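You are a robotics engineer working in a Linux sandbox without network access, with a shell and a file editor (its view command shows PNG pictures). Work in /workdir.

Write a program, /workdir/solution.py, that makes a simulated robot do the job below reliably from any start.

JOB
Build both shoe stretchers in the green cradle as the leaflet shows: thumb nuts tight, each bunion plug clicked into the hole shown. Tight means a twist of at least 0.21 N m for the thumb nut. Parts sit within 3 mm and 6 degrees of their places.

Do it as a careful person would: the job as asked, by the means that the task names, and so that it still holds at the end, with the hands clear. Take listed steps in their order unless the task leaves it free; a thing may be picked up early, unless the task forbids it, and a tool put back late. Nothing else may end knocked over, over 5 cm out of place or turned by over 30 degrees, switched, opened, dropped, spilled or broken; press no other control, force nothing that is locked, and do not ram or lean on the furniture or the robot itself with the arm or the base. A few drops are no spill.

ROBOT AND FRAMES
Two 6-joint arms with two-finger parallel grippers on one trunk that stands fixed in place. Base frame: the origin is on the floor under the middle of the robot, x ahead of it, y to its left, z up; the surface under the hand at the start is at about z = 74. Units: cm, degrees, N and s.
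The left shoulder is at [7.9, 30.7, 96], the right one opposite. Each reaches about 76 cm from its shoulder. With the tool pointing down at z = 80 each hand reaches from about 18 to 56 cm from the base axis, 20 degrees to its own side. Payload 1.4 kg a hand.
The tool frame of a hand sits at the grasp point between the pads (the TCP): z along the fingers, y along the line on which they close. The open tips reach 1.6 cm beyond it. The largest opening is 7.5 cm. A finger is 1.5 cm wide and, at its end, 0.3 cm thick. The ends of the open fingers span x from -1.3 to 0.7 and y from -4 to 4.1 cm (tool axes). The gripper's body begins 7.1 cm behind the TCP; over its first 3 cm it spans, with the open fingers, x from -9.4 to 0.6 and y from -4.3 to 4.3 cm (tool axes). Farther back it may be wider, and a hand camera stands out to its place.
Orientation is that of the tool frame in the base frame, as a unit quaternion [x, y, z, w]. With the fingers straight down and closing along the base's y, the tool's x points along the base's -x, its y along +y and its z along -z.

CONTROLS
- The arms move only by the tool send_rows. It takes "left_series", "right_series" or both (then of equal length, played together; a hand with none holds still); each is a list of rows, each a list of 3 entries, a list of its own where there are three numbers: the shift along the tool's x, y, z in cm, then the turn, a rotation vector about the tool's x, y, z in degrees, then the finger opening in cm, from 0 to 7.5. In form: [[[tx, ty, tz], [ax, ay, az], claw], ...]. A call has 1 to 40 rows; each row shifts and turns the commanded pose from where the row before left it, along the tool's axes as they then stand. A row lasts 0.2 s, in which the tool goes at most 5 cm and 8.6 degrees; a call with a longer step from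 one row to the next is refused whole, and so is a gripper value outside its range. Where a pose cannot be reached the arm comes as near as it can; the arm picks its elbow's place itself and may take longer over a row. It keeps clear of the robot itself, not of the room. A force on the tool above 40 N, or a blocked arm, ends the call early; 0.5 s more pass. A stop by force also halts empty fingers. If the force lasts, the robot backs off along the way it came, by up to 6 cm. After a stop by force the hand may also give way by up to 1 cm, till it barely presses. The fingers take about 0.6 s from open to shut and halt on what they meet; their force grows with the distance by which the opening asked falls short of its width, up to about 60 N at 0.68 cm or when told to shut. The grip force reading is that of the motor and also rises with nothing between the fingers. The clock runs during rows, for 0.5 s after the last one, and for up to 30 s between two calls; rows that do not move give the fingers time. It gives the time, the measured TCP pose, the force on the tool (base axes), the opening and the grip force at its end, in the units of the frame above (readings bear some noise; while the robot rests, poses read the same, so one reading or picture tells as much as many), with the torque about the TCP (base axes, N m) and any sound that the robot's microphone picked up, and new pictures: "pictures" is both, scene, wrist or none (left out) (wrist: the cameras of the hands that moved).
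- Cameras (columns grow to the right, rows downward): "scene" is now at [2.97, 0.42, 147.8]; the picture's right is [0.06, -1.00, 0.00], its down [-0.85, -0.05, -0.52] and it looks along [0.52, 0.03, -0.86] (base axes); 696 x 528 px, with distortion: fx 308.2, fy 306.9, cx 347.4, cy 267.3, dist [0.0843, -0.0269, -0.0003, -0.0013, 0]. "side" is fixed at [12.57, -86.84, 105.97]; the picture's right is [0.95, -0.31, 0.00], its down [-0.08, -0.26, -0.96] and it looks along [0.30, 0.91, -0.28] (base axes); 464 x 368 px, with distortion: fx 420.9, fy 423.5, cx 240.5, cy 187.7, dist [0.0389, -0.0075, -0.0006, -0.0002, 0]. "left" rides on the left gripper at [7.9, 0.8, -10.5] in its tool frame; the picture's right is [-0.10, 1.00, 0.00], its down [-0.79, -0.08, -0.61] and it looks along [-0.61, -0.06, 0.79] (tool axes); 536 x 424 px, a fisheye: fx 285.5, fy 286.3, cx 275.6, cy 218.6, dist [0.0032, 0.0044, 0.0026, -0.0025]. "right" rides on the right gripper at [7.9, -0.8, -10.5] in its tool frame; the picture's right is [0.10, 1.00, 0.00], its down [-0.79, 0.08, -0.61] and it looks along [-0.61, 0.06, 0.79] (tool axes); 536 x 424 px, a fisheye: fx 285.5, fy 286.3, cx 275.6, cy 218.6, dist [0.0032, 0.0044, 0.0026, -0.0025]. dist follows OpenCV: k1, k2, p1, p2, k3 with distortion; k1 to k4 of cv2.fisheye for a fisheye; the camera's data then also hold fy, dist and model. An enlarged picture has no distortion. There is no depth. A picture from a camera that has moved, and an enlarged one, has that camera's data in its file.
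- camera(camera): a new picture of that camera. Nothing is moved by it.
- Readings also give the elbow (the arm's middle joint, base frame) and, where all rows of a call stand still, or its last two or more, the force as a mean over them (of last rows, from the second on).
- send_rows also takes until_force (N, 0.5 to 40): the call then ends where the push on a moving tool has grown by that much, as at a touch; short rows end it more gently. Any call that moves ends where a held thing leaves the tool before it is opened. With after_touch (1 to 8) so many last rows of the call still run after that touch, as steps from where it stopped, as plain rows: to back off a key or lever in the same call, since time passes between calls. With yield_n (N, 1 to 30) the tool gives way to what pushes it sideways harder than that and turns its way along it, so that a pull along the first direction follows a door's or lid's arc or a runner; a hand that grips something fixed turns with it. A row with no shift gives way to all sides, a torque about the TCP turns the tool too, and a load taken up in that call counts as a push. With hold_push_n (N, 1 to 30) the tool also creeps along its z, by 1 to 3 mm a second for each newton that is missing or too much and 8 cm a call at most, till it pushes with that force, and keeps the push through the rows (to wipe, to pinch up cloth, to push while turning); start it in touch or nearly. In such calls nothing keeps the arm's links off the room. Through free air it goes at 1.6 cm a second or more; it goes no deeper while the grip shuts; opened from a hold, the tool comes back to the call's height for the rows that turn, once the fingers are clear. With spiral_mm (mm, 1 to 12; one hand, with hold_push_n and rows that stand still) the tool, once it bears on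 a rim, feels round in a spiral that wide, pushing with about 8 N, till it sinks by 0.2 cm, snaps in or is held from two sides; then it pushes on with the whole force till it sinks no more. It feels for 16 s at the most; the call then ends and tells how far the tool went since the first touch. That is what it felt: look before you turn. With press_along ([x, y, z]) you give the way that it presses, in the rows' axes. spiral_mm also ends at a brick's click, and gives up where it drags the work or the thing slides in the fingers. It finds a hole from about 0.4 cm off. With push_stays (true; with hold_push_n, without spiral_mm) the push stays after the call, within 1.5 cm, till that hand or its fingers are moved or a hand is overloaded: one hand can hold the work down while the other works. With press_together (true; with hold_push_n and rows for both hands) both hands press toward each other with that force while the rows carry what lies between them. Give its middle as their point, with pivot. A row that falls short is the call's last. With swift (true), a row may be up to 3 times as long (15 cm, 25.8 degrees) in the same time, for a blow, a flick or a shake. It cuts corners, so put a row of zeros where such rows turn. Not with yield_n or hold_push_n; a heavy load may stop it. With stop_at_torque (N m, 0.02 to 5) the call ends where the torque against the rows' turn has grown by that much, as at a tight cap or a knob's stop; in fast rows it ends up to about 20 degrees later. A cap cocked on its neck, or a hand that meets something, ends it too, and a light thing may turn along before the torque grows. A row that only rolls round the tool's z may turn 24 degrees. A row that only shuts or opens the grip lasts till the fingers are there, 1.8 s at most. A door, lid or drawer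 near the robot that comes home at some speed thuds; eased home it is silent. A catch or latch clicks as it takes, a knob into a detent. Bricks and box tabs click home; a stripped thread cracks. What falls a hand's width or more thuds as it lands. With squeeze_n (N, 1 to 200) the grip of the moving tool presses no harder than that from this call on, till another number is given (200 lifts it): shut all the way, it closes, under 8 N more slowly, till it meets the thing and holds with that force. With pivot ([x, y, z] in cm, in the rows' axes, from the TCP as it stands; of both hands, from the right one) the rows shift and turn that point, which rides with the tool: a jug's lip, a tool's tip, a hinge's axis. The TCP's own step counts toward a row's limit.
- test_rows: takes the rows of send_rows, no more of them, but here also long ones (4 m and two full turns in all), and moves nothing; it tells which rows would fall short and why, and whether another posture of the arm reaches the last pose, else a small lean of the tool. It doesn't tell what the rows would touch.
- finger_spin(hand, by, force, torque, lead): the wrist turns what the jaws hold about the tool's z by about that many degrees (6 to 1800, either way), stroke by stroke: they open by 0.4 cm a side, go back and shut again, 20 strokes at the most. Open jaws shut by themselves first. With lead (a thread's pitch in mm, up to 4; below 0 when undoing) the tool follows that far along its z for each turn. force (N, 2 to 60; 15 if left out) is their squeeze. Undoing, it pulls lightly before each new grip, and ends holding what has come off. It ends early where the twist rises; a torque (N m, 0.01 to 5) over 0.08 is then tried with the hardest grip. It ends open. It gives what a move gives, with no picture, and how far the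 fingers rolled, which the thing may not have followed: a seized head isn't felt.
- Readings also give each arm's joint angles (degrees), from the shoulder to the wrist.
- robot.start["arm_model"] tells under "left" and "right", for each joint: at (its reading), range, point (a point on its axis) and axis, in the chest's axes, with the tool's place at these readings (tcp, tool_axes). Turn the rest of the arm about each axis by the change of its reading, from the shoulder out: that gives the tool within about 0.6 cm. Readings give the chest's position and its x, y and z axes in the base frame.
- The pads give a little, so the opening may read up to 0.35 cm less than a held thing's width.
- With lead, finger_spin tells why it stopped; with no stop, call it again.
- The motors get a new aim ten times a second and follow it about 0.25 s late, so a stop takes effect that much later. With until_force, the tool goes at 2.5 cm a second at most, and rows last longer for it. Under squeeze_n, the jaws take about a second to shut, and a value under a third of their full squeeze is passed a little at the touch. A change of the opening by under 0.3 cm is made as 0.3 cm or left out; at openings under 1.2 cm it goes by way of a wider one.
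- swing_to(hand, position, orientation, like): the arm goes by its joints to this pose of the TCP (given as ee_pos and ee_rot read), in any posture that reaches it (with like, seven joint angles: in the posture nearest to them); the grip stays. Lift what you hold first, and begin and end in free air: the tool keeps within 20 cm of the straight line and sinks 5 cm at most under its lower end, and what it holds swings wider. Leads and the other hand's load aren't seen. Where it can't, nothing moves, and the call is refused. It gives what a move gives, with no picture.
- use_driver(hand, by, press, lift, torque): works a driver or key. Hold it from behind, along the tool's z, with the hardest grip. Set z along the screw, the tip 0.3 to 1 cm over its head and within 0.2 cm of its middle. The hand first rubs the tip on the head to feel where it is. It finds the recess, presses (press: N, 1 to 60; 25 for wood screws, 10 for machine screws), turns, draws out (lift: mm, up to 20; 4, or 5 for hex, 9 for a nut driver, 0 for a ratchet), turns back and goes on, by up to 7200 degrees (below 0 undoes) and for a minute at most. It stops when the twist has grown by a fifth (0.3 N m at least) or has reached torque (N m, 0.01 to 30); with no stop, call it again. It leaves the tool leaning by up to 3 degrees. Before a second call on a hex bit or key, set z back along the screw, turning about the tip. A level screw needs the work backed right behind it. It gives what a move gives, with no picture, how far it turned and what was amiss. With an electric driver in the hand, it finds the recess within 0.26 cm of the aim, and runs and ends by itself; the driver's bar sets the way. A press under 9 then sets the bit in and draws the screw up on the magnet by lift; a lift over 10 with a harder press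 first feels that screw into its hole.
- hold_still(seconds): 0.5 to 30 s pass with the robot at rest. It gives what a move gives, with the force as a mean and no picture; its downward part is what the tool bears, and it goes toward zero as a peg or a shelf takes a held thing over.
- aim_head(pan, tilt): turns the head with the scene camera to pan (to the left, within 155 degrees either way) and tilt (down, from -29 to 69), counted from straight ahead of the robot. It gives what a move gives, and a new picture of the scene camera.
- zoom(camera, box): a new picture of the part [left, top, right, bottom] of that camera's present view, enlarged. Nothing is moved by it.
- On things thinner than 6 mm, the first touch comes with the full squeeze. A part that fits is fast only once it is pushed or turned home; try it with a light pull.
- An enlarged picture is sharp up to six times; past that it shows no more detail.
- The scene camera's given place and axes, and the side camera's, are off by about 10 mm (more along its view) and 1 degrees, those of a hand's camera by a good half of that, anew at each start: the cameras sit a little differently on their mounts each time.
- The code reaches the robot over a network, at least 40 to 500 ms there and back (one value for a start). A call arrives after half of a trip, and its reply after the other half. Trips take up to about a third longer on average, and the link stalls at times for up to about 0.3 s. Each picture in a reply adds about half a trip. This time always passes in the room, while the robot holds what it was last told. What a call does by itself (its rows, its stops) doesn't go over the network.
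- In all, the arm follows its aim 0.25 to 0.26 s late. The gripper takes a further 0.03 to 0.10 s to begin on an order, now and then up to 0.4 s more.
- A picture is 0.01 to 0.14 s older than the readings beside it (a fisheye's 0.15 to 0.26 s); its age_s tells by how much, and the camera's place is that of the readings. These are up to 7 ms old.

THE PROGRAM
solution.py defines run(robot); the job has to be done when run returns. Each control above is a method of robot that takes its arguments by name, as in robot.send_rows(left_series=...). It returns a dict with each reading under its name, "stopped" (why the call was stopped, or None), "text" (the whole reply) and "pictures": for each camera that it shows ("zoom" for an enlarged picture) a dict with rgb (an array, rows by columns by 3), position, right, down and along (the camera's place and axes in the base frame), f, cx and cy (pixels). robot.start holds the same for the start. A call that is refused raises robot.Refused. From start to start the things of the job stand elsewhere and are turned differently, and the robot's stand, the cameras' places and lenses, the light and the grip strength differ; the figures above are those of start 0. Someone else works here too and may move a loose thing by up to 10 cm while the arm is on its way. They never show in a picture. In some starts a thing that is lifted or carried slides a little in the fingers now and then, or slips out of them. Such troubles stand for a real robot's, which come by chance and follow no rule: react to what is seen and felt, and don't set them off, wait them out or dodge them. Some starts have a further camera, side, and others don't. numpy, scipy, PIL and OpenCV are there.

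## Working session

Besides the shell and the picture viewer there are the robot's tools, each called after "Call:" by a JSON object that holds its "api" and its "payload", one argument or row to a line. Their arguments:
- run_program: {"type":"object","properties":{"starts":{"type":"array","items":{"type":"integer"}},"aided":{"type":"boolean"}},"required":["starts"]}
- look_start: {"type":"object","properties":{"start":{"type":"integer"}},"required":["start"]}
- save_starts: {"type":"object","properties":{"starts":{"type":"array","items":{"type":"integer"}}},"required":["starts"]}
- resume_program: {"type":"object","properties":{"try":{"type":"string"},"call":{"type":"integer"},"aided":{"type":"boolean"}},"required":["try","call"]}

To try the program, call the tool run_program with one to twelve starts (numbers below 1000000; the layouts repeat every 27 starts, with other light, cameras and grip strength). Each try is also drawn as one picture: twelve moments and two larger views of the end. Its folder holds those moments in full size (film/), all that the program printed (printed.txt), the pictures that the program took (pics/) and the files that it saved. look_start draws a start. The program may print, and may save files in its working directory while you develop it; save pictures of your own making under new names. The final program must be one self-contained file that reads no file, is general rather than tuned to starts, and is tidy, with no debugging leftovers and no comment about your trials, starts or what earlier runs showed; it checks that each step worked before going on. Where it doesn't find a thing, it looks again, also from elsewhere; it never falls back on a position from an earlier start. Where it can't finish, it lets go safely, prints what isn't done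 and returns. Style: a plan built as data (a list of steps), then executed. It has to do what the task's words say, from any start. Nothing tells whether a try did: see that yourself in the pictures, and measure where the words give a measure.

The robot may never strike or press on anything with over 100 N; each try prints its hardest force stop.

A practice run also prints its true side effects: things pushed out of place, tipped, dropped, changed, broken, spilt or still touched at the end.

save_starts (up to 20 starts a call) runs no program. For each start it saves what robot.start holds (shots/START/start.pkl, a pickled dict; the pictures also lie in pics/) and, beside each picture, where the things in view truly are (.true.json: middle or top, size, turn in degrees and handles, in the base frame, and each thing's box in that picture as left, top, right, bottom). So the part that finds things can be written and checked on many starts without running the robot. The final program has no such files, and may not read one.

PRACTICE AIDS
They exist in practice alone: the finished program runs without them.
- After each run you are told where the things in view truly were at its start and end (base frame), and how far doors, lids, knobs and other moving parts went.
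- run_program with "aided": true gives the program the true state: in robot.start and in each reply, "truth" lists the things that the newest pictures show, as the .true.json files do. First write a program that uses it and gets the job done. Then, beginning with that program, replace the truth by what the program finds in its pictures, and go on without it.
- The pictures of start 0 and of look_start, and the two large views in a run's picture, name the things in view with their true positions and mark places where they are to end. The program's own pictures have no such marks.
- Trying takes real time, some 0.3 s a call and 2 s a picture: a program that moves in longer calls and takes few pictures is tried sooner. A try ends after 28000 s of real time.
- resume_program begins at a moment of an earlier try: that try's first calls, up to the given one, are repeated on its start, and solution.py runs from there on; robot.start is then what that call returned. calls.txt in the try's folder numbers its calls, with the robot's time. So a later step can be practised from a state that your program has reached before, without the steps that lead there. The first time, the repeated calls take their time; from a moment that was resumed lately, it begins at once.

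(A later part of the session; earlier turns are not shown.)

```bash
cd /workdir && ls && wc -l p/* && cat mk && cat full.py && cat hook.py
```

```text
G.json
T0.pkl
Ts.pkl
a1.py
a2.pkl
a2.py
a3.py
aims10.pkl
b1.py
b2.py
b3.py
b4.py
b5.py
c1.py
dev.py
dev.txt
devlib.py
e1.py
e10.py
e11.py
e12.py
e13.py
e14.py
e15.py
e16.py
e2.py
e3.py
e4.py
e5.py
e6.py
e7.py
e8.py
e9.py
ex.py
ex_034_start9.pkl
ex_038_start12.pkl
exp1.py
exp2.py
exp3.py
exp4.py
full.py
g1.py
g2.py
g3.py
g4.py
g5.py
geo.py
hook.py
lst.py
mk
mont.py
mounts.pkl
p
p_bak1
p_bak2
pics
r1.py
r1a.txt
r1b.txt
r2.py
r3.py
rj.py
rp.py
runs
shots
sm
solution.py
src
start0
sub.py
sx
t1.py
t10.py
t11.py
t12.py
t13.py
t14.py
t15.py
t16.py
t17.py
t18.py
t19.py
t2.py
t20.py
t21.py
t22.py
t23.py
t24.py
t25.py
t26.py
t3.py
t4.py
t5.py
t6.py
t7.py
t8.py
t9.py
things.pkl
viz
zooms.pkl
    89 p/10_geometry.py
   180 p/20_shapes.py
   219 p/30_vision.py
   317 p/40_arm.py
   110 p/50_kinds.py
   307 p/60_scene.py
   194 p/70_plan.py
   183 p/80_job.py
   364 p/90_build.py
  1963 total
#!/bin/bash
cd /workdir; cat p/[0-9]*.py hook.py $1 > solution.py && python3 -m pyflakes solution.py 2>/dev/null | grep -v -E "redefinition|imported but" | head; python3 -c "compile(open('solution.py').read(),'s','exec')"
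def run(robot): logged(robot, final_run)


# ======================= development hook
import pickle, time, os, traceback, io
np.set_printoptions(precision=2, suppress=True, linewidth=200)
LOG = []; BASE = [0]
DEVF = open('dev.txt', 'w')
def say(*a):
    print(f'[{BASE[0] + len(LOG)}]', *a, file=DEVF, flush=True)
USUAL = ('clock', 'left', 'right', 'chest', 'head pan', 'taken', 'stopped in', 'stops so far')
class Rec:
    def __init__(self, robot):
        self._r, self.start, self.Refused = robot, robot.start, robot.Refused
    def __getattr__(self, name):
        f = getattr(self._r, name)
        def call(**k):
            try:
                r = f(**k)
            except self.Refused as e:
                LOG.append((name, k, ('refused', str(e)))); say('REFUSED', name, e); raise
            LOG.append((name, k, slim(r)))
            if r.get('stopped'): say('stopped', name, r['stopped'])
            if name not in ('camera', 'zoom', 'aim_head'):
                odd = [l for l in r['text'].split('\n') if l and (not l.startswith(USUAL) or 'sound' in l)]
                if odd: say('TEXT', name, ' | '.join(odd)[:400])
            return r
        return call
def slim(r):
    if not isinstance(r, dict): return r
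    r = dict(r)
    r['pictures'] = {n: {**p, 'rgb': cv2.imencode('.png', np.asarray(p['rgb']))[1]} for n, p in (r.get('pictures') or {}).items()}
    return r
def dump(robot):
    pickle.dump((slim(robot.start), LOG), open('log.pkl', 'wb'))
def overlay(view, bodies, sc=1, label=''):
    im = cv2.resize(np.clip(view.rgb, 0, 255).astype(np.uint8)[..., ::-1], None, fx=sc, fy=sc, interpolation=cv2.INTER_CUBIC)
    for b in [*bodies, *view.hand[:2]]:
        l = view.outline(b); ok = view.clear(l.points, bodies) if b in bodies else np.ones(len(l.points), bool)
        for p, m in zip(np.round((l.pixels[ok] + .5) * sc - .5).astype(int), l.materials[ok]): im[p[1], p[0]] = (0, 0, 255) if m != 'crease' else (255, 255, 0)
    cv2.putText(im, label, (3, 14), 0, .45, (0, 255, 255), 1); return im
def describe(p):
    R = p.T[:3, :3]; return f"{p.kind.name[:14]:14s} {p.middle} tilt {np.arccos(np.clip(R[2,2],-1,1))/DEG:5.1f} yaw {(np.arctan2(R[1,2],R[0,2]) if p.kind.round else np.arctan2(R[1,0],R[0,0]))/DEG:6.1f} m {p.match:.2f} n {p.shown}"
def tw(t): return np.r_[t[:3], t[3:] / DEG]
def now(): return BASE[0] + len(LOG)
def wrap(cls, name):
    def deco(g):
        f = getattr(cls, name); setattr(cls, name, lambda self, *a, **k: g(f, self, *a, **k))
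    return deco
def keep(name, im):
    os.makedirs('v', exist_ok=True); cv2.imwrite(f'v/{name}.jpg', im, [1, 92])
CUR = {}
@wrap(Workshop, 'look')
def _(f, self, arm, view=None):
    before = arm.tool(); view = f(self, arm, view); h = arm.held
    extra = f'held m {h.match:.2f}/{h.shown} vs grasp {tw(between(h.grasp, h.in_hand))}' if h else ''
    if h and CUR.get('insert'): extra += f" miss {tw(between(h.kind.nearest(self.goal(CUR['step']), h.T), h.T))}"
    say('  look', arm.name[0], 'corr', tw(between(before, arm.tool())), f'b {self.scene.bench.match:.2f}/{self.scene.bench.shown}', extra)
    keep(f'{now():04d}', overlay(view, self.scene.bodies(), 1.5, str(now())))
    return view
@wrap(Workshop, 'survey')
def _(f, self):
    t = time.time(); f(self); say('survey', round(time.time() - t), 's; origin', inverse(self.arms[0].to_bench)[:3, 3])
    for p in self.scene.parts: say('  ', describe(p))
@wrap(Workshop, 'search')
def _(f, self, kind):
    old = list(self.scene.parts); t = time.time(); f(self, kind); say('SEARCH', kind.name, round(time.time() - t), 's')
    for p in old:
        if p not in self.scene.parts: say('   gone', describe(p))
    for p in self.scene.parts:
        if p not in old: say('   new', describe(p))
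@wrap(Workshop, 'examine')
def _(f, self, part):
    views = f(self, part); say('examined', describe(part))
    if views: keep(f'{now():04d}x', np.hstack([cv2.resize(overlay(v, [part], 1.5), (400, 400)) for v in views]))
    return views
@wrap(Builder, 'pick')
def _(f, self, part, leg):
    g = part.kind.grips[leg.grip]; lean = lambda T: round(np.arccos(np.clip(-(T @ g.tool)[2, 2], -1, 1)) / DEG)
    say('pick', describe(part), leg.arm.name, 'final' if leg.final else f'STAGE {leg.goal[:3, 3]}', f'price {leg.price:.1f} lean', lean(leg.start), lean(leg.goal), 'mid', g.middle, 'aside', leg.aside)
    f(self, part, leg); say('picked width', leg.arm.width, 'vs plan', tw(between(inverse(g.tool), part.in_hand)))
@wrap(Builder, 'insert')
def _(f, self, step, arm, planned):
    CUR.update(step=step, insert=True)
    try: return f(self, step, arm, planned)
    finally: CUR['insert'] = False
@wrap(Builder, 'let_go')
def _(f, self, arm, *a):
    part = arm.held; v = f(self, arm, *a); say('let go', describe(part), np.array(self.offsets(CUR['step'], part))); return v
@wrap(Arm, 'settle')
def _(f, self, T, seats, height, **k):
    n = now(); r = f(self, T, seats, height, **k)
    say('  settle', now() - n, 'moves; seats', (apply(self.tool(), seats) - apply(T, seats)).ravel(), 'bend', round((self.q[2] - self.chain.zero[2]) / DEG)); return r
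for _n in ('sink', 'push'):
    @wrap(Arm, _n)
    def _(f, self, *a, _n=_n):
        b = self.tool(); r = f(self, *a); say('  ' + _n.upper(), np.round(a[0], 2), '->', r, tw(between(b, self.tool())), self.reply[self.name + '_ft_force']); return r
SHARED = {**{k.name: k for k in [SPINDLE, *TOES.values(), *HEELS.values(), NUT, SMALL_PLUG, LARGE_PLUG]}}
SHARED.update({n + '/s': k.shape for n, k in list(SHARED.items())}); SHARED.update(bench=BENCH, leaflet=LEAFLET, palm=PALM, f1=FINGERS[1], f2=FINGERS[-1])
CLASSES = {c.__name__: c for c in (Builder, Arm, Chain, View, Body, Part, Scene, Relief, Grip, Step)}
def save_state(b):
    ids = {id(v): n for n, v in {**SHARED, **CLASSES}.items()}; ids[id(b.robot)] = 'robot'; ids[id(b.scene.ground)] = 'ground'
    def flat(o, memo):
        if id(o) in ids: return ('@', ids[id(o)])
        if type(o).__name__ in ('Grip', 'Step'): return ('N', type(o).__name__, [flat(x, memo) for x in o])
        if type(o).__name__ in CLASSES:
            if id(o) not in memo:
                memo[id(o)] = None; memo[id(o)] = (type(o).__name__, {k: flat(v, memo) for k, v in o.__dict__.items() if k not in ('tones',)})
            return ('O', id(o))
        if isinstance(o, dict): return ('D', [(flat(k, memo), flat(v, memo)) for k, v in o.items() if k not in ('pictures', 'truth')])
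        if isinstance(o, (list, tuple, set)): return ('L', type(o).__name__, [flat(x, memo) for x in o])
        return ('V', o)
    memo = {}; top = flat(b, memo); os.makedirs('st', exist_ok=True)
    pickle.dump((top, memo, now()), open(f'st/{now()}.pkl', 'wb'))
def load_state(path, robot):
    top, memo, n = pickle.load(open(path, 'rb')); BASE[0] = n
    shared = {**SHARED, **CLASSES, 'robot': robot, 'ground': Relief(pieces_of(Body(BENCH, np.eye(4))))}
    objs = {i: CLASSES[c].__new__(CLASSES[c]) for i, (c, d) in memo.items()}
    def up(x):
        if x[0] == '@': return shared[x[1]]
        if x[0] == 'N': return CLASSES[x[1]](*map(up, x[2]))
        if x[0] == 'O': return objs[x[1]]
        if x[0] == 'D': return {up(k): up(v) for k, v in x[1]}
        if x[0] == 'L': return dict(list=list, tuple=tuple, set=set)[x[1]](map(up, x[2]))
        return x[1]
    for i, (c, d) in memo.items(): objs[i].__dict__.update({k: up(v) for k, v in d.items()})
    b = up(top)
    for arm in b.arms:
        if not hasattr(arm, 'commanded'): arm.aim = None; arm.bias[:] = 0
    pass; b.scene.ground = Relief([piece for body in (b.scene.bench, *b.placed.values()) for piece in pieces_of(body)])
    return b
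@wrap(Builder, 'do')
def _(f, self, step):
    if step.name in self.done: return f(self, step)
    CUR['step'] = step; CUR['b'] = self; say('=====', step.name, 'clock', self.arms[0].reply['clock']); save_state(self); return f(self, step)

@wrap(Builder, 'report')
def _(f, self, step, trouble): say('NOTE TROUBLE', type(trouble).__name__, trouble, '|', ' < '.join(x.name for x in traceback.extract_tb(trouble.__traceback__)[::-1] if x.name not in ('_', '<lambda>'))); f(self, step, trouble)
@wrap(Arm, 'lengthen')
def _(f, self, by): say('NOTE lengthen', self.name, round(by, 2)); f(self, by)
@wrap(Builder, 'stroke')
def _(f, self, arm, *a):
    q = self.arms[0].q[5], self.arms[1].q[5]; r = f(self, arm, *a)
    say('  STROKE', a[1:], 'felt', r, round((arm.q[5] - q[self.arms.index(arm)]) / DEG), 'nut', np.array(self.offsets(CUR['step'], self.placed[CUR['step'].name])))
    return r
@wrap(Scene, 'forget')
def _(f, self, views):
    gone = f(self, views)
    for p in gone: say('NOTE forgot', describe(p))
    return gone
@wrap(Arm, 'bear')
def _(f, self, force): b = self.tool(); f(self, force); say('  PUSH bear', force, tw(between(b, self.tool())), self.reply[self.name + '_ft_force'])
@wrap(Builder, 'inspect')
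def _(f, self):
    say('===== inspect clock', self.arms[0].reply['clock']); save_state(self); f(self)
    for s in self.steps: p = self.placed[s.name]; say('  INSPECT', s.name, s.name in self.done, f'{p.match:.2f}/{p.shown}', np.array(self.offsets(s, p)))
final_run = run
def resume(robot, path, first=0, last=99):
    steps = leaflet_steps(); b = load_state(path, robot); b.steps = steps
    for step in steps[first:last]:
        if not b.attempt(step.name, partial(b.do, step), 4) and step.name not in b.placed: break
    else:
        if last == 99: b.attempt('inspection', b.inspect, 2)
    b.attempt('withdrawal', b.withdraw, 3); say('===== END', [s.name for s in steps if s.name not in b.done])
def logged(robot, f, *a):
    robot = Rec(robot)
    try: f(robot, *a)
    except Exception: say(traceback.format_exc()); print(traceback.format_exc()[-300:])
    say('===== END'); dump(robot)
_next_aim = next_aim
def next_aim(aims, landings):
    r = _next_aim(aims, landings); say('  AIM', r, 'after landing', landings[-1]); return r
```

```bash
cd /workdir && cat p/10_geometry.py p/20_shapes.py
```

```text
"""Builds the two shoe stretchers of the leaflet in the green cradle.

All poses are 4x4 matrices in the bench frame: its origin lies on the board under the middle of the
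cradle, x points away from the robot and z up. Lengths are in cm. A twist is a small shift and
rotation vector, in bench axes, about the origin of the thing that it moves.
"""
from collections import Counter, namedtuple
from functools import partial

import cv2
import numpy as np
from scipy.spatial import ConvexHull
from scipy.spatial.transform import Rotation

DEG = np.pi / 180
X, Y, Z = np.eye(3)
DOWN = np.diag([-1., 1, -1])        # the tool's axes when it points straight down
RANDOM = np.random.default_rng(0)


class Trouble(Exception):
    """A move or a check did not work out."""


# ---------------------------------------------------------------------------------- geometry

def unit(v):
    return v / (np.linalg.norm(v, axis=-1, keepdims=True) + 1e-12)


def turn(vector):
    return Rotation.from_rotvec(vector).as_matrix()


def rotvec(R):
    return Rotation.from_matrix(R).as_rotvec()


def pose(R=np.eye(3), p=np.zeros(3)):
    R, p = np.asarray(R, float), np.asarray(p, float)
    T = np.zeros(np.broadcast_shapes(R.shape[:-2], p.shape[:-1]) + (4, 4))
    T[..., :3, :3], T[..., :3, 3], T[..., 3, 3] = R, p, 1
    return T


def shift(x, y, z):
    return pose(p=[x, y, z])


def inverse(T):
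    R = np.swapaxes(T[..., :3, :3], -1, -2)
    return pose(R, -(R @ T[..., :3, 3:])[..., 0])


def apply(T, points):
    return np.asarray(points, float) @ T[:3, :3].T + T[:3, 3]


def nudge(T, twist):
    return pose(turn(twist[3:]) @ T[:3, :3], T[:3, 3] + twist[:3])


def between(A, B):
    """The twist that takes pose A to pose B."""
    return np.r_[B[:3, 3] - A[:3, 3], rotvec(B[:3, :3] @ A[:3, :3].T)]


def carry(source, point):
    """The matrix that turns a twist about the point source into the same motion about another point."""
    A = np.eye(6)
    A[:3, 3:] = np.cross(point - source, np.eye(3))
    return A


def upright(direction):
    """The least rotation that makes this direction point straight up."""
    axis = np.cross(direction, Z)
    angle = np.arctan2(np.linalg.norm(axis), direction[2])
    return turn(angle * (unit(axis) if np.linalg.norm(axis) > 1e-6 else X))


def spins(step):
    return turn(np.arange(0, 360, step)[:, None] * DEG * Z)


def doubt(across, up, lean, yaw):
    """The covariance of a pose, from its spreads in cm and degrees."""
    return np.diag(np.r_[across, across, up, lean * DEG, lean * DEG, yaw * DEG] ** 2)


# ---------------------------------------------------------------------------------- shapes

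DECK, TABLE, LANE = 1.4, -0.87, 6.2
TOE_HOLES = [(-5.04, 3.6), (-2.44, 3.1), (0.16, 2.68), (1.86, 2.68), (3.56, 2.68)]
HOLE_LINE = 0.48


class Shape:
    """The edges of a thing, to lay over pictures, and its convex pieces, which hide and obstruct."""

    def __init__(self, step=0.06):
        self.corners, self.edges, self.pieces, self.step = np.zeros((0, 3)), [], [], step

    def loft(self, rings, material, splits=()):
        G = np.array(rings, float)
        count, n, first = len(G), G.shape[1], len(self.corners)
        self.corners = np.vstack([self.corners, G.reshape(-1, 3)])
        H = np.roll(G, -1, 1)
        normals, middles = unit(np.cross(H[1:] - G[:-1], G[1:] - H[:-1])), (G[1:] + G[:-1]) / 2
        normals *= np.sign((normals * (middles - middles.mean(1, keepdims=True))).sum())
        caps = [unit(np.cross(G[i], H[i]).sum(0)) for i in (0, -1)]
        caps = [np.tile(c * np.sign(c @ (G[i].mean(0) - G.mean((0, 1)))), (1, n, 1)) for c, i in zip(caps, (0, -1))]
        faces = np.concatenate([caps[0], normals, caps[1]])
        for i in range(count):
            for j in range(n):
                a = first + i * n
                self.edges.append((a + j, a + (j + 1) % n, faces[i, j], faces[i + 1, j], material, False))
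                if i < count - 1:
                    self.edges.append((a + j, a + n + j, normals[i, j - 1], normals[i, j], material, False))
        cuts = [0, *splits, count - 1]
        self.pieces += [G[a:b + 1].reshape(-1, 3) for a, b in zip(cuts, cuts[1:])]
        return self

    def box(self, x0, x1, y0, y1, z0, z1, material):
        return self.loft([[(x0, y0, z), (x1, y0, z), (x1, y1, z), (x0, y1, z)] for z in (z0, z1)], material)

    def turned(self, at, profile, material, axis=2, n=20):
        angles = np.arange(n) * 2 * np.pi / n
        circle = np.c_[np.cos(angles), np.sin(angles), np.zeros(n)] * 2 / (1 + np.cos(np.pi / n))
        return self.loft([at + np.roll(r * circle + h * Z, (axis + 1) % 3, 1) for r, h in profile], material)

    def patch(self, rim, facing):
        """A dark flat patch on the surface."""
        rim, first = np.array(rim, float), len(self.corners)
        self.corners = np.vstack([self.corners, rim])
        for j in range(len(rim)):
            k = (j + 1) % len(rim)
            self.edges.append((first + j, first + k, facing, unit(rim[j] + rim[k] - 2 * rim.mean(0)), 'hole', True))
        return self

    def hole(self, at, radius, slope=0., up=1.):
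        angles = np.arange(16) * np.pi / 8
        rim = at + 1.01 * radius * np.c_[np.cos(angles), np.sin(angles), slope * np.cos(angles)]
        return self.patch(rim, up * unit(np.array([-slope, 0, 1.])))

    def done(self):
        a, b, face1, face2, material, flat = map(np.array, zip(*self.edges))
        along = self.corners[b] - self.corners[a]
        counts = np.maximum(1, np.round(np.linalg.norm(along, axis=1) / self.step)).astype(int)
        counts[(face1 * face2).sum(1) > 0.99999] = 0
        e = np.repeat(np.arange(len(a)), counts)
        self.tangents = along[e] / counts[e, None]
        order = np.arange(len(e)) - np.repeat(np.cumsum(counts) - counts, counts) + 0.5
        self.points = self.corners[a[e]] + self.tangents * order[:, None]
        self.face1, self.face2, self.material, self.flat = face1[e], face2[e], material[e], flat[e]
        self.sharp = (self.face1 * self.face2).sum(1) < 0.5
        self.outward = np.where(self.flat[:, None], self.face2, self.face1 + self.face2)
        self.middle = (self.corners.min(0) + self.corners.max(0)) / 2
        self.radius = np.linalg.norm(self.corners - self.middle, axis=1).max()
        self.solids = []
        for piece in self.pieces:
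            planes = ConvexHull(piece).equations
            planes = planes[np.unique(np.round(planes, 3), axis=0, return_index=True)[1]]
            centre = (piece.max(0) + piece.min(0)) / 2
            self.solids.append((planes, centre, np.linalg.norm(piece - centre, axis=1).max()))
        return self

    def hides(self, eye, points, grow):
        """Which points have this shape between them and the eye, all in the shape's own frame."""
        hidden, rays = np.zeros(len(points), bool), points - eye
        squares = (rays * rays).sum(1)
        for planes, centre, radius in self.solids:
            nearest = eye + np.clip(rays @ (centre - eye) / squares, 0, 1)[:, None] * rays
            i = np.flatnonzero((((nearest - centre) ** 2).sum(1) < (radius + grow + 0.05) ** 2) & ~hidden)
            if len(i):
                rate = rays[i] @ planes[:, :3].T
                rate[np.abs(rate) < 1e-9] = 1e-9
                t = (grow - planes[:, :3] @ eye - planes[:, 3]) / rate
                hidden[i] = np.where(rate < 0, t, 0).max(1).clip(0) < np.where(rate > 0, t, 1).min(1).clip(None, 1)
        return hidden

    def distance(self, points):
        """A lower bound on the distance of each point from the shape, below zero inside it."""
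        return np.min([(points @ planes[:, :3].T + planes[:, 3]).max(-1) for planes, _, _ in self.solids], 0)


def bench_shape():
    s = Shape(0.1).box(-15.4, 15.4, -11.93, 11.93, 0, DECK - 0.03, 'green')
    s.box(-17.86, 17.84, -43.85, 43.85, TABLE + 0.05, 0, 'board')
    for side in (1, -1):
        y, foot = side * LANE, DECK - 0.03
        for k in (1, -1):
            s.box(5.03, 11., *sorted([y + k * 2.9, y + k * 3.32]), foot, DECK + 0.48, 'rail')
            s.box(-10.81, -6.09, *sorted([y + k * 1.91, y + k * 2.27]), foot, DECK + 0.55, 'rail')
            s.box(*sorted([-8.45 + k * 2., -8.45 + k * 2.36]), y - 1.91, y + 1.91, foot, DECK + 0.55, 'rail')
        s.box(-11.45, 11.45, side * 40.46 - 1.4, side * 40.46 + 1.4, 0, 1.31, 'rack')
        for x in (-9, -3, 3, 9):
            s.hole([x, side * 40.46, 1.31], 0.33)
    return s.done()


def leaflet_shape():
    """The sheet lies in its own xy plane, with x running up from its foot."""
    s = Shape(0.2).box(0, 30.1, -20.6, 20.6, -0.2, 0, 'rail')
    for rim in ([(8.13, -7.07), (8.13, -12.43), (1.13, -12.45), (1.13, -7.05)],
                [(24.97, 16.19), (24.01, 11.73), (18.95, 13.7), (20.11, 18.41)],
                [(9., 11.7), (7.4, 6.2), (1.4, 8.8), (3., 14.4)]):
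        s.patch([(x, y, 0) for x, y in rim], Z)
    return s.done()


def spindle_shape():
    s = Shape().box(3.06, 11.95, -2.77, 2.77, 0, 0.6, 'metal').box(2.65, 4.7, -0.62, 0.62, 0, 2.3, 'metal')
    s.box(-10.27, -6.63, -1.75, 1.75, 0, 2.2, 'metal')
    pins = [(x, k * 2.12, 0.6, top) for x, top in ((6.2, 3.8), (10.5, 3.4)) for k in (1, -1)]
    for x, y, foot, top in pins + [(-9.4, 0, 2.2, 6.4), (-7.3, 0, 2.2, 4.)]:
        s.turned([x, y, 0], [(0.29, foot), (0.29, top - 0.15), (0.2, top)], 'pin')
    s.turned(1.4 * Z, [(0.33, -13.), (0.33, 2.65)], 'rod', axis=0)
    return s.turned(1.4 * Z, [(0.78, -14.98), (1.24, -14.7), (1.24, -13.31), (0.78, -13.02)], 'black', axis=0).done()


def toe_shape(side, wood):
    rings = []
    for x, y, z in [(-6.65, 1.36, 3.6), (-3.65, 1.56, 3.6), (-1.43, 1.77, 2.68), (1.5, 1.77, 2.68),
                    (3.5, 1.6, 2.68), (5., 1.08, 2.68), (6., 0.36, 2.25), (6.65, -0.91, 1.83)]:
        r = 0.5 if x > 6.5 else 0.88
        bend = [(x, y - r + r * np.cos(a), z - r + r * np.sin(a)) for a in np.linspace(0, np.pi / 2, 5)]
        rings.append([(x, -1.8, 0), (x, y, 0), *bend, (x, -1.8, z)])
    s = Shape().loft(np.array(rings) * [1, side, 1], wood, splits=[2])
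    for i, (x, z) in enumerate(TOE_HOLES):
        s.hole([x, -HOLE_LINE * side, z], 0.32, slope=-0.414 * (i == 1))
    return s.done()


def heel_shape(wood):
    rings, r = [], 0.52
    for d, z in [(0, 0)] + [(r - r * np.cos(a), 2.8 - r + r * np.sin(a)) for a in np.linspace(0, np.pi / 2, 4)]:
        back = [(-0.49 - (2.6 - d) * np.cos(a), (2.69 - d) * np.sin(a), z) for a in np.linspace(-90, 90, 17) * DEG]
        rings.append([(3.21, d - 2.7, z), *back, (3.21, 2.7 - d, z)])
    return Shape().loft(rings, wood).hole([0, 0, 2.8], 0.34).hole([2.1, 0, 2.8], 0.34).done()


def nut_shape():
    s = Shape().turned([0, 0, 0], [(1.39, -0.36), (1.39, 0.74), (1.27, 0.9)], 'brass', n=32)
    s.turned([0, 0, 0], [(0.77, -0.9), (0.77, -0.36)], 'brass')
    return s.hole([0, 0, 0.9], 0.32).hole([0, 0, -0.9], 0.32, up=-1.).done()


def plug_shape(r, material):
    """The origin lies under the head, where the stem begins."""
    s = Shape(0.04).turned([0, 0, 0], [(r, 0), (r, 0.84), (0.72 * r, 1.26), (0.2 * r, 1.4)], material, n=28)
    return s.turned([0, 0, 0], [(0.17, -0.8), (0.26, -0.65), (0.26, 0)], material, n=14).done()


FINGERTIPS = np.array([0.2, 0, 1.6])
FINGER_RINGS = [(1.6, -0.22, 0.6, 0.03, 0.23), (1.5, -0.34, 0.7, 0, 0.29), (-1.05, -2.5, 0.7, 0, 0.73),
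                (-3.6, -5.3, 0.7, 0.2, 1.78), (-4.8, -8.9, 0.7, 0.3, 2.28), (-5.8, -8.9, 0.7, 0.4, 2.45)]


def finger_shape(side):
    """In the tool's axes, with the pad at y = 0."""
    rings = [[(x0, y0, z), (x1, y0, z), (x1, y1, z), (x0, y1, z)] for z, x0, x1, y0, y1 in FINGER_RINGS]
    return Shape().loft(np.array(rings) * [1, side, 1], 'finger', splits=[2, 3]).done()


BENCH, LEAFLET = bench_shape(), leaflet_shape()
FINGERS = {side: finger_shape(side) for side in (1, -1)}
PALM = Shape(0.5).box(-9.4, 0.8, -5.2, 5.2, -10., -5.8, 'finger').done()
```

```bash
cd /workdir && cat p/30_vision.py
```

```text
# ---------------------------------------------------------------------------------- vision

# How an outline of each material shows: weights on the step, from outside to inside, of
# log(R/G), log(G/B) and log brightness, and on the size of the brightness step whatever its sign.
CONTRAST = {
    'green': (-4, 0, 0, 0), 'board': (0, 5, 0, 0), 'metal': (2.5, -5, 0, 1), 'pin': (2, -4, 0, 1.5),
    'rod': (2, -3, 0, 0), 'cedar': (4, 0, 0, 0.5), 'beech': (2, 2, 0, 2.5), 'rack': (4, 0, -1, 0.5),
    'blue': (-1.2, -1.2, 0, 0), 'black': (0, -1, -1.3, 0), 'brass': (1, 2.5, 0, 0.3), 'hole': (0, 0, -2, 0),
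    'rail': (0, 0, 0, 2.5), 'crease': (0, 0, 0, 2.5), 'finger': (0, 0, -1.3, 0),
}
PIXEL_NOISE = 2.
Outline = namedtuple('Outline', 'points pixels normals materials')


def tones(rgb):
    f = np.log(rgb + 8)
    return np.stack([f[..., 0] - f[..., 1], f[..., 1] - f[..., 2], f.mean(-1)], -1)


def sample(image, pixels):
    pixels = pixels.astype(np.float32)
    return cv2.remap(image, pixels[..., 0], pixels[..., 1], cv2.INTER_LINEAR, borderMode=cv2.BORDER_REPLICATE)


class Body:
    """A shape at a pose that is known within a covariance."""

    def __init__(self, shape, T, cov=None, grow=-0.02):
        self.shape, self.T, self.cov, self.grow = shape, T, cov, grow
        self.match, self.shown = 0., 0


class View:
    """A picture, the pose of its camera and the parts of the hand that are in it."""

    def __init__(self, picture, to_bench=np.eye(4), scale=1.):
        u, _, v = np.linalg.svd(np.array([picture['right'], picture['down'], picture['along']], float).T)
        self.T = to_bench @ pose(u @ v, picture['position'])
        self.focal = np.array([picture['f'], picture.get('fy', picture['f'])]) * scale
        self.centre = (np.array([picture['cx'], picture['cy']]) + 0.5) * scale - 0.5
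        self.model, self.dist = picture.get('model'), picture.get('dist')
        rgb = cv2.resize(np.asarray(picture['rgb'], np.float32), None, fx=scale, fy=scale, interpolation=cv2.INTER_AREA)
        self.rgb = cv2.GaussianBlur(rgb, (0, 0), 0.6)
        self.hand = []

    def project(self, points):
        P = (points - self.T[:3, 3]) @ self.T[:3, :3]
        x, y, z, k = P[..., 0], P[..., 1], P[..., 2], self.dist
        if self.model == 'fisheye':
            r = np.hypot(x, y) + 1e-9
            t = np.minimum(np.arctan2(r, z), 1.7)
            s = t * t
            scale = t * (1 + s * (k[0] + s * (k[1] + s * (k[2] + s * k[3])))) / r
            return np.stack([x * scale, y * scale], -1) * self.focal + self.centre
        x, y = x / np.maximum(z, 0.1), y / np.maximum(z, 0.1)
        if self.model == 'radial':
            s = np.minimum(x * x + y * y, 2.2)
            g = 1 + s * (k[0] + s * (k[1] + s * k[4]))
            x, y = (x * g + 2 * k[2] * x * y + k[3] * (s + 2 * x * x), y * g + k[2] * (s + 2 * y * y) + 2 * k[3] * x * y)
        return np.stack([x, y], -1) * self.focal + self.centre

    def inside(self, pixels):
        ok = ((pixels > 3) & (pixels < np.array(self.rgb.shape[1::-1]) - 4)).all(-1)
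        return ok & (np.linalg.norm(pixels - self.centre, axis=-1) < 285) if self.model == 'fisheye' else ok

    def box(self, points):
        """The least part of the picture that holds these points and has the picture's proportions."""
        pixels, size = self.project(points), np.array(self.rgb.shape[1::-1], float)
        low, high = np.clip(pixels.min(0), 0, size), np.clip(pixels.max(0), 0, size)
        half = size * np.clip(((high - low) / size).max(), 0.2, 0.7) / 2
        middle = np.clip((low + high) / 2, half, size - half)
        return [int(v) for v in np.r_[middle - half, middle + half]]

    def clear(self, points, bodies):
        """Which points are hidden neither by the bodies nor by the hand."""
        ok = np.ones(len(points), bool)
        for body in [*self.hand, *bodies]:
            N = inverse(body.T)
            ok[ok] = ~body.shape.hides(apply(N, self.T[:3, 3]), apply(N, points[ok]), body.grow)
        return ok

    def outline(self, body):
        """The edge points of a body that face the camera, a few pixels apart."""
        s, R = body.shape, body.T[:3, :3]
        rays = apply(inverse(body.T), self.T[:3, 3]) - s.points
        front1, front2 = np.einsum('ij,ij->i', rays, s.face1) > 0, np.einsum('ij,ij->i', rays, s.face2) > 0
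        rim = (front1 != front2) | s.flat
        i = np.flatnonzero(np.where(s.flat, front1, rim | (front1 & front2 & s.sharp)))
        points = apply(body.T, s.points[i])
        pixels = self.project(points)
        along = self.project(points + s.tangents[i] @ R.T) - pixels
        ok = self.inside(pixels)
        run = np.cumsum(ok * np.minimum((1 + s.flat[i]) * np.linalg.norm(along, axis=1) / 3, 1))
        ok &= np.diff(np.floor(run), prepend=0) > 0
        i, points, pixels, along = i[ok], points[ok], pixels[ok], along[ok]
        normals = unit(np.c_[-along[:, 1], along[:, 0]])
        normals[((self.project(points + 0.01 * s.outward[i] @ R.T) - pixels) * normals).sum(1) < 0] *= -1
        return Outline(points, pixels, normals, np.where(rim[i], s.material[i], 'crease'))

    def edges(self, line, reach):
        """Along each normal of an outline: the offsets of the likeliest edges and how well they suit."""
        steps = np.arange(-reach - 3, reach + 4)
        rays = line.pixels[:, None] + steps[:, None] * line.normals[:, None]
        aside = (line.normals[:, ::-1] * [-1, 1])[:, None]
        profile = sum(sample(self.rgb, rays + k * aside) for k in (-1, 0, 1)) / 3
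        slope = np.linalg.norm(profile[:, 2:] - profile[:, :-2], axis=2)
        before, here, after = slope[:, 1:-3], slope[:, 2:-2], slope[:, 3:-1]
        F = tones(profile)
        step = (F[:, :-6] + F[:, 1:-5] - F[:, 5:-1] - F[:, 6:]) / 2
        weights = np.array([CONTRAST[m] for m in line.materials])
        suit = (step * weights[:, None, :3]).sum(2) + np.abs(step[..., 2]) * weights[:, 3:]
        suit = np.where((here > before) & (here >= after), np.clip(suit - 0.1, 0, 1) * here / (here + 8), 0)
        offsets = steps[3:-3] + 0.5 * (after - before) / np.maximum(2 * here - before - after, 1e-6)
        best = np.argsort(-suit, 1)[:, :4]
        return np.take_along_axis(offsets, best, 1), np.take_along_axis(suit, best, 1)

    def gradient(self, line):
        """How far each point moves along its normal, in pixels, for a shift along each bench axis."""
        return np.stack([((self.project(line.points + 1e-3 * e) - line.pixels) * line.normals).sum(1) * 1e3
                         for e in (X, Y, Z)], 1)


def search(J, offsets, suit, reach):
    """The parameters, each of unit spread, that lay the most outline points on edges."""
    pick = RANDOM.permutation(len(J))[:250]
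    J, offsets, suit = J[pick], offsets[pick], suit[pick]
    grid, n = np.arange(-reach - 1, reach + 1.1, 0.5), J.shape[1]
    mean, best, spread = np.zeros(n), np.zeros(n), np.eye(n)
    for width in np.geomspace(max(reach / 6, 1.2), 1, 6):
        table = (suit[:, None] * np.exp(-0.5 * ((grid[:, None] - offsets[:, None]) / width) ** 2)).max(2)
        table[:, [0, -1]] = 0
        tries = np.vstack([best, mean + RANDOM.standard_normal((600, n)) @ spread.T])
        at = np.clip(np.round((tries @ J.T + reach + 1) * 2), 0, len(grid) - 1).astype(int)
        score = table[np.arange(len(J)), at].sum(1) * 60 / max(len(J), 60) - 0.25 * (tries ** 2).sum(1)
        top = tries[np.argsort(-score)[:25]]
        best, mean = top[0], (top.mean(0) + top[0]) / 2
        spread = np.linalg.cholesky(1.5 * np.cov(top.T) + 1e-3 * np.eye(n))
    return best


def root(cov):
    values, vectors = np.linalg.eigh(cov)
    return vectors * np.sqrt(np.maximum(values, 0))


def align(views, bodies, others=(), eye=None, held=None):
    """Moves the bodies, within their covariances, till their outlines lie on the edges in the views.

    The others only hide things. The eye is a body that carries the camera, the hand and the held
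    body along; it is moved as well. Sets each body's cov, match (0 to 1) and shown (points in view).
    """
    movers = [b for b in (*bodies, eye) if b is not None and b.cov is not None]
    blocks = {b: slice(6 * i, 6 * i + 6) for i, b in enumerate(movers)}
    priors = {b: (b.T, root(b.cov)) for b in movers}
    riders = [(r, inverse(eye.T) @ r.T) for v in views for r in (v, *v.hand, held) if r] if eye else []
    z = np.zeros(6 * len(movers))

    def place():
        for b, (T, spread) in priors.items():
            b.T = nudge(T, spread @ z[blocks[b]])
        for rider, T in riders:
            rider.T = nudge(eye.T @ T, priors[held][1] @ z[blocks[held]]) if rider is held else eye.T @ T

    def measure(chosen, span):
        rows = []
        for view in views:
            lines = [view.outline(b) for b in chosen]
            ok = view.clear(np.vstack([line.points for line in lines]), [*bodies, *others])
            for b, line, keep in zip(chosen, lines, np.split(ok, np.cumsum([len(line.points) for line in lines]))):
                if keep.sum() >= 4:
                    line = Outline(*[column[keep] for column in line])
                    g, J = view.gradient(line), np.zeros((keep.sum(), len(z)))
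                    for mover, sign in ((b, 1), (None if b is held else eye, -1)):
                        if mover in blocks:
                            lever = np.cross(line.points - mover.T[:3, 3], g)
                            J[:, blocks[mover]] = sign * np.c_[g, lever] @ priors[mover][1]
                    rows.append((b, view, line, J))
        if not rows:
            return None
        J = np.vstack([row[3] for row in rows])
        reach = 4 if span is None else int(np.clip(3 * np.percentile(np.linalg.norm(J[:, span], axis=1), 80) + 2, 4, 50))
        offsets, suit = map(np.vstack, zip(*[view.edges(line, reach) for _, view, line, _ in rows]))
        return J, offsets, suit, reach, np.concatenate([[bodies.index(row[0])] * len(row[3]) for row in rows])

    vague = [b for b in bodies if b.cov is not None and b.cov[0, 0] + b.cov[1, 1] > 0.12 ** 2]
    for mover in [eye] * (eye is not None) + vague:
        chosen = [b for b in bodies if b is not held and b not in vague] if mover is eye else [mover]
        for scale in (1., 0.3):
            seen = measure(chosen, blocks[mover]) if chosen else None
            if seen is None or seen[3] <= 4:
                break
            J, offsets, suit, reach, _ = seen
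            z[blocks[mover]] += scale * search(scale * J[:, blocks[mover]], offsets, suit, reach)
            place()
            if reach < 12:
                break
    info, weight, owner = np.eye(len(z)), np.zeros(0), np.zeros(0)
    for widths in ((2.5, 2, 1.5, 1.2), (1.2, 1, 1, 1)):
        seen = measure(bodies, None)
        if seen is None:
            break
        J, offsets, suit, _, owner = seen
        dz = np.zeros(len(z))
        for width in widths:
            votes = suit * np.exp(-0.5 * ((offsets - (J @ dz)[:, None]) / width) ** 2)
            total = votes.sum(1)
            aim, weight = (votes * offsets).sum(1) / (total + 1e-12), total / (total + 0.15)
            info = J.T @ (J * weight[:, None]) / PIXEL_NOISE ** 2 + np.eye(len(z))
            dz = np.linalg.solve(info, J.T @ (weight * aim) / PIXEL_NOISE ** 2 - z)
        z += dz
        place()
    posterior = np.linalg.inv(info)
    for b, (_, spread) in priors.items():
        b.cov = spread @ posterior[blocks[b], blocks[b]] @ spread.T
    for i, b in enumerate(bodies):
        b.shown = int((owner == i).sum())
        b.match = weight[owner == i].mean() if b.shown else 0.
```

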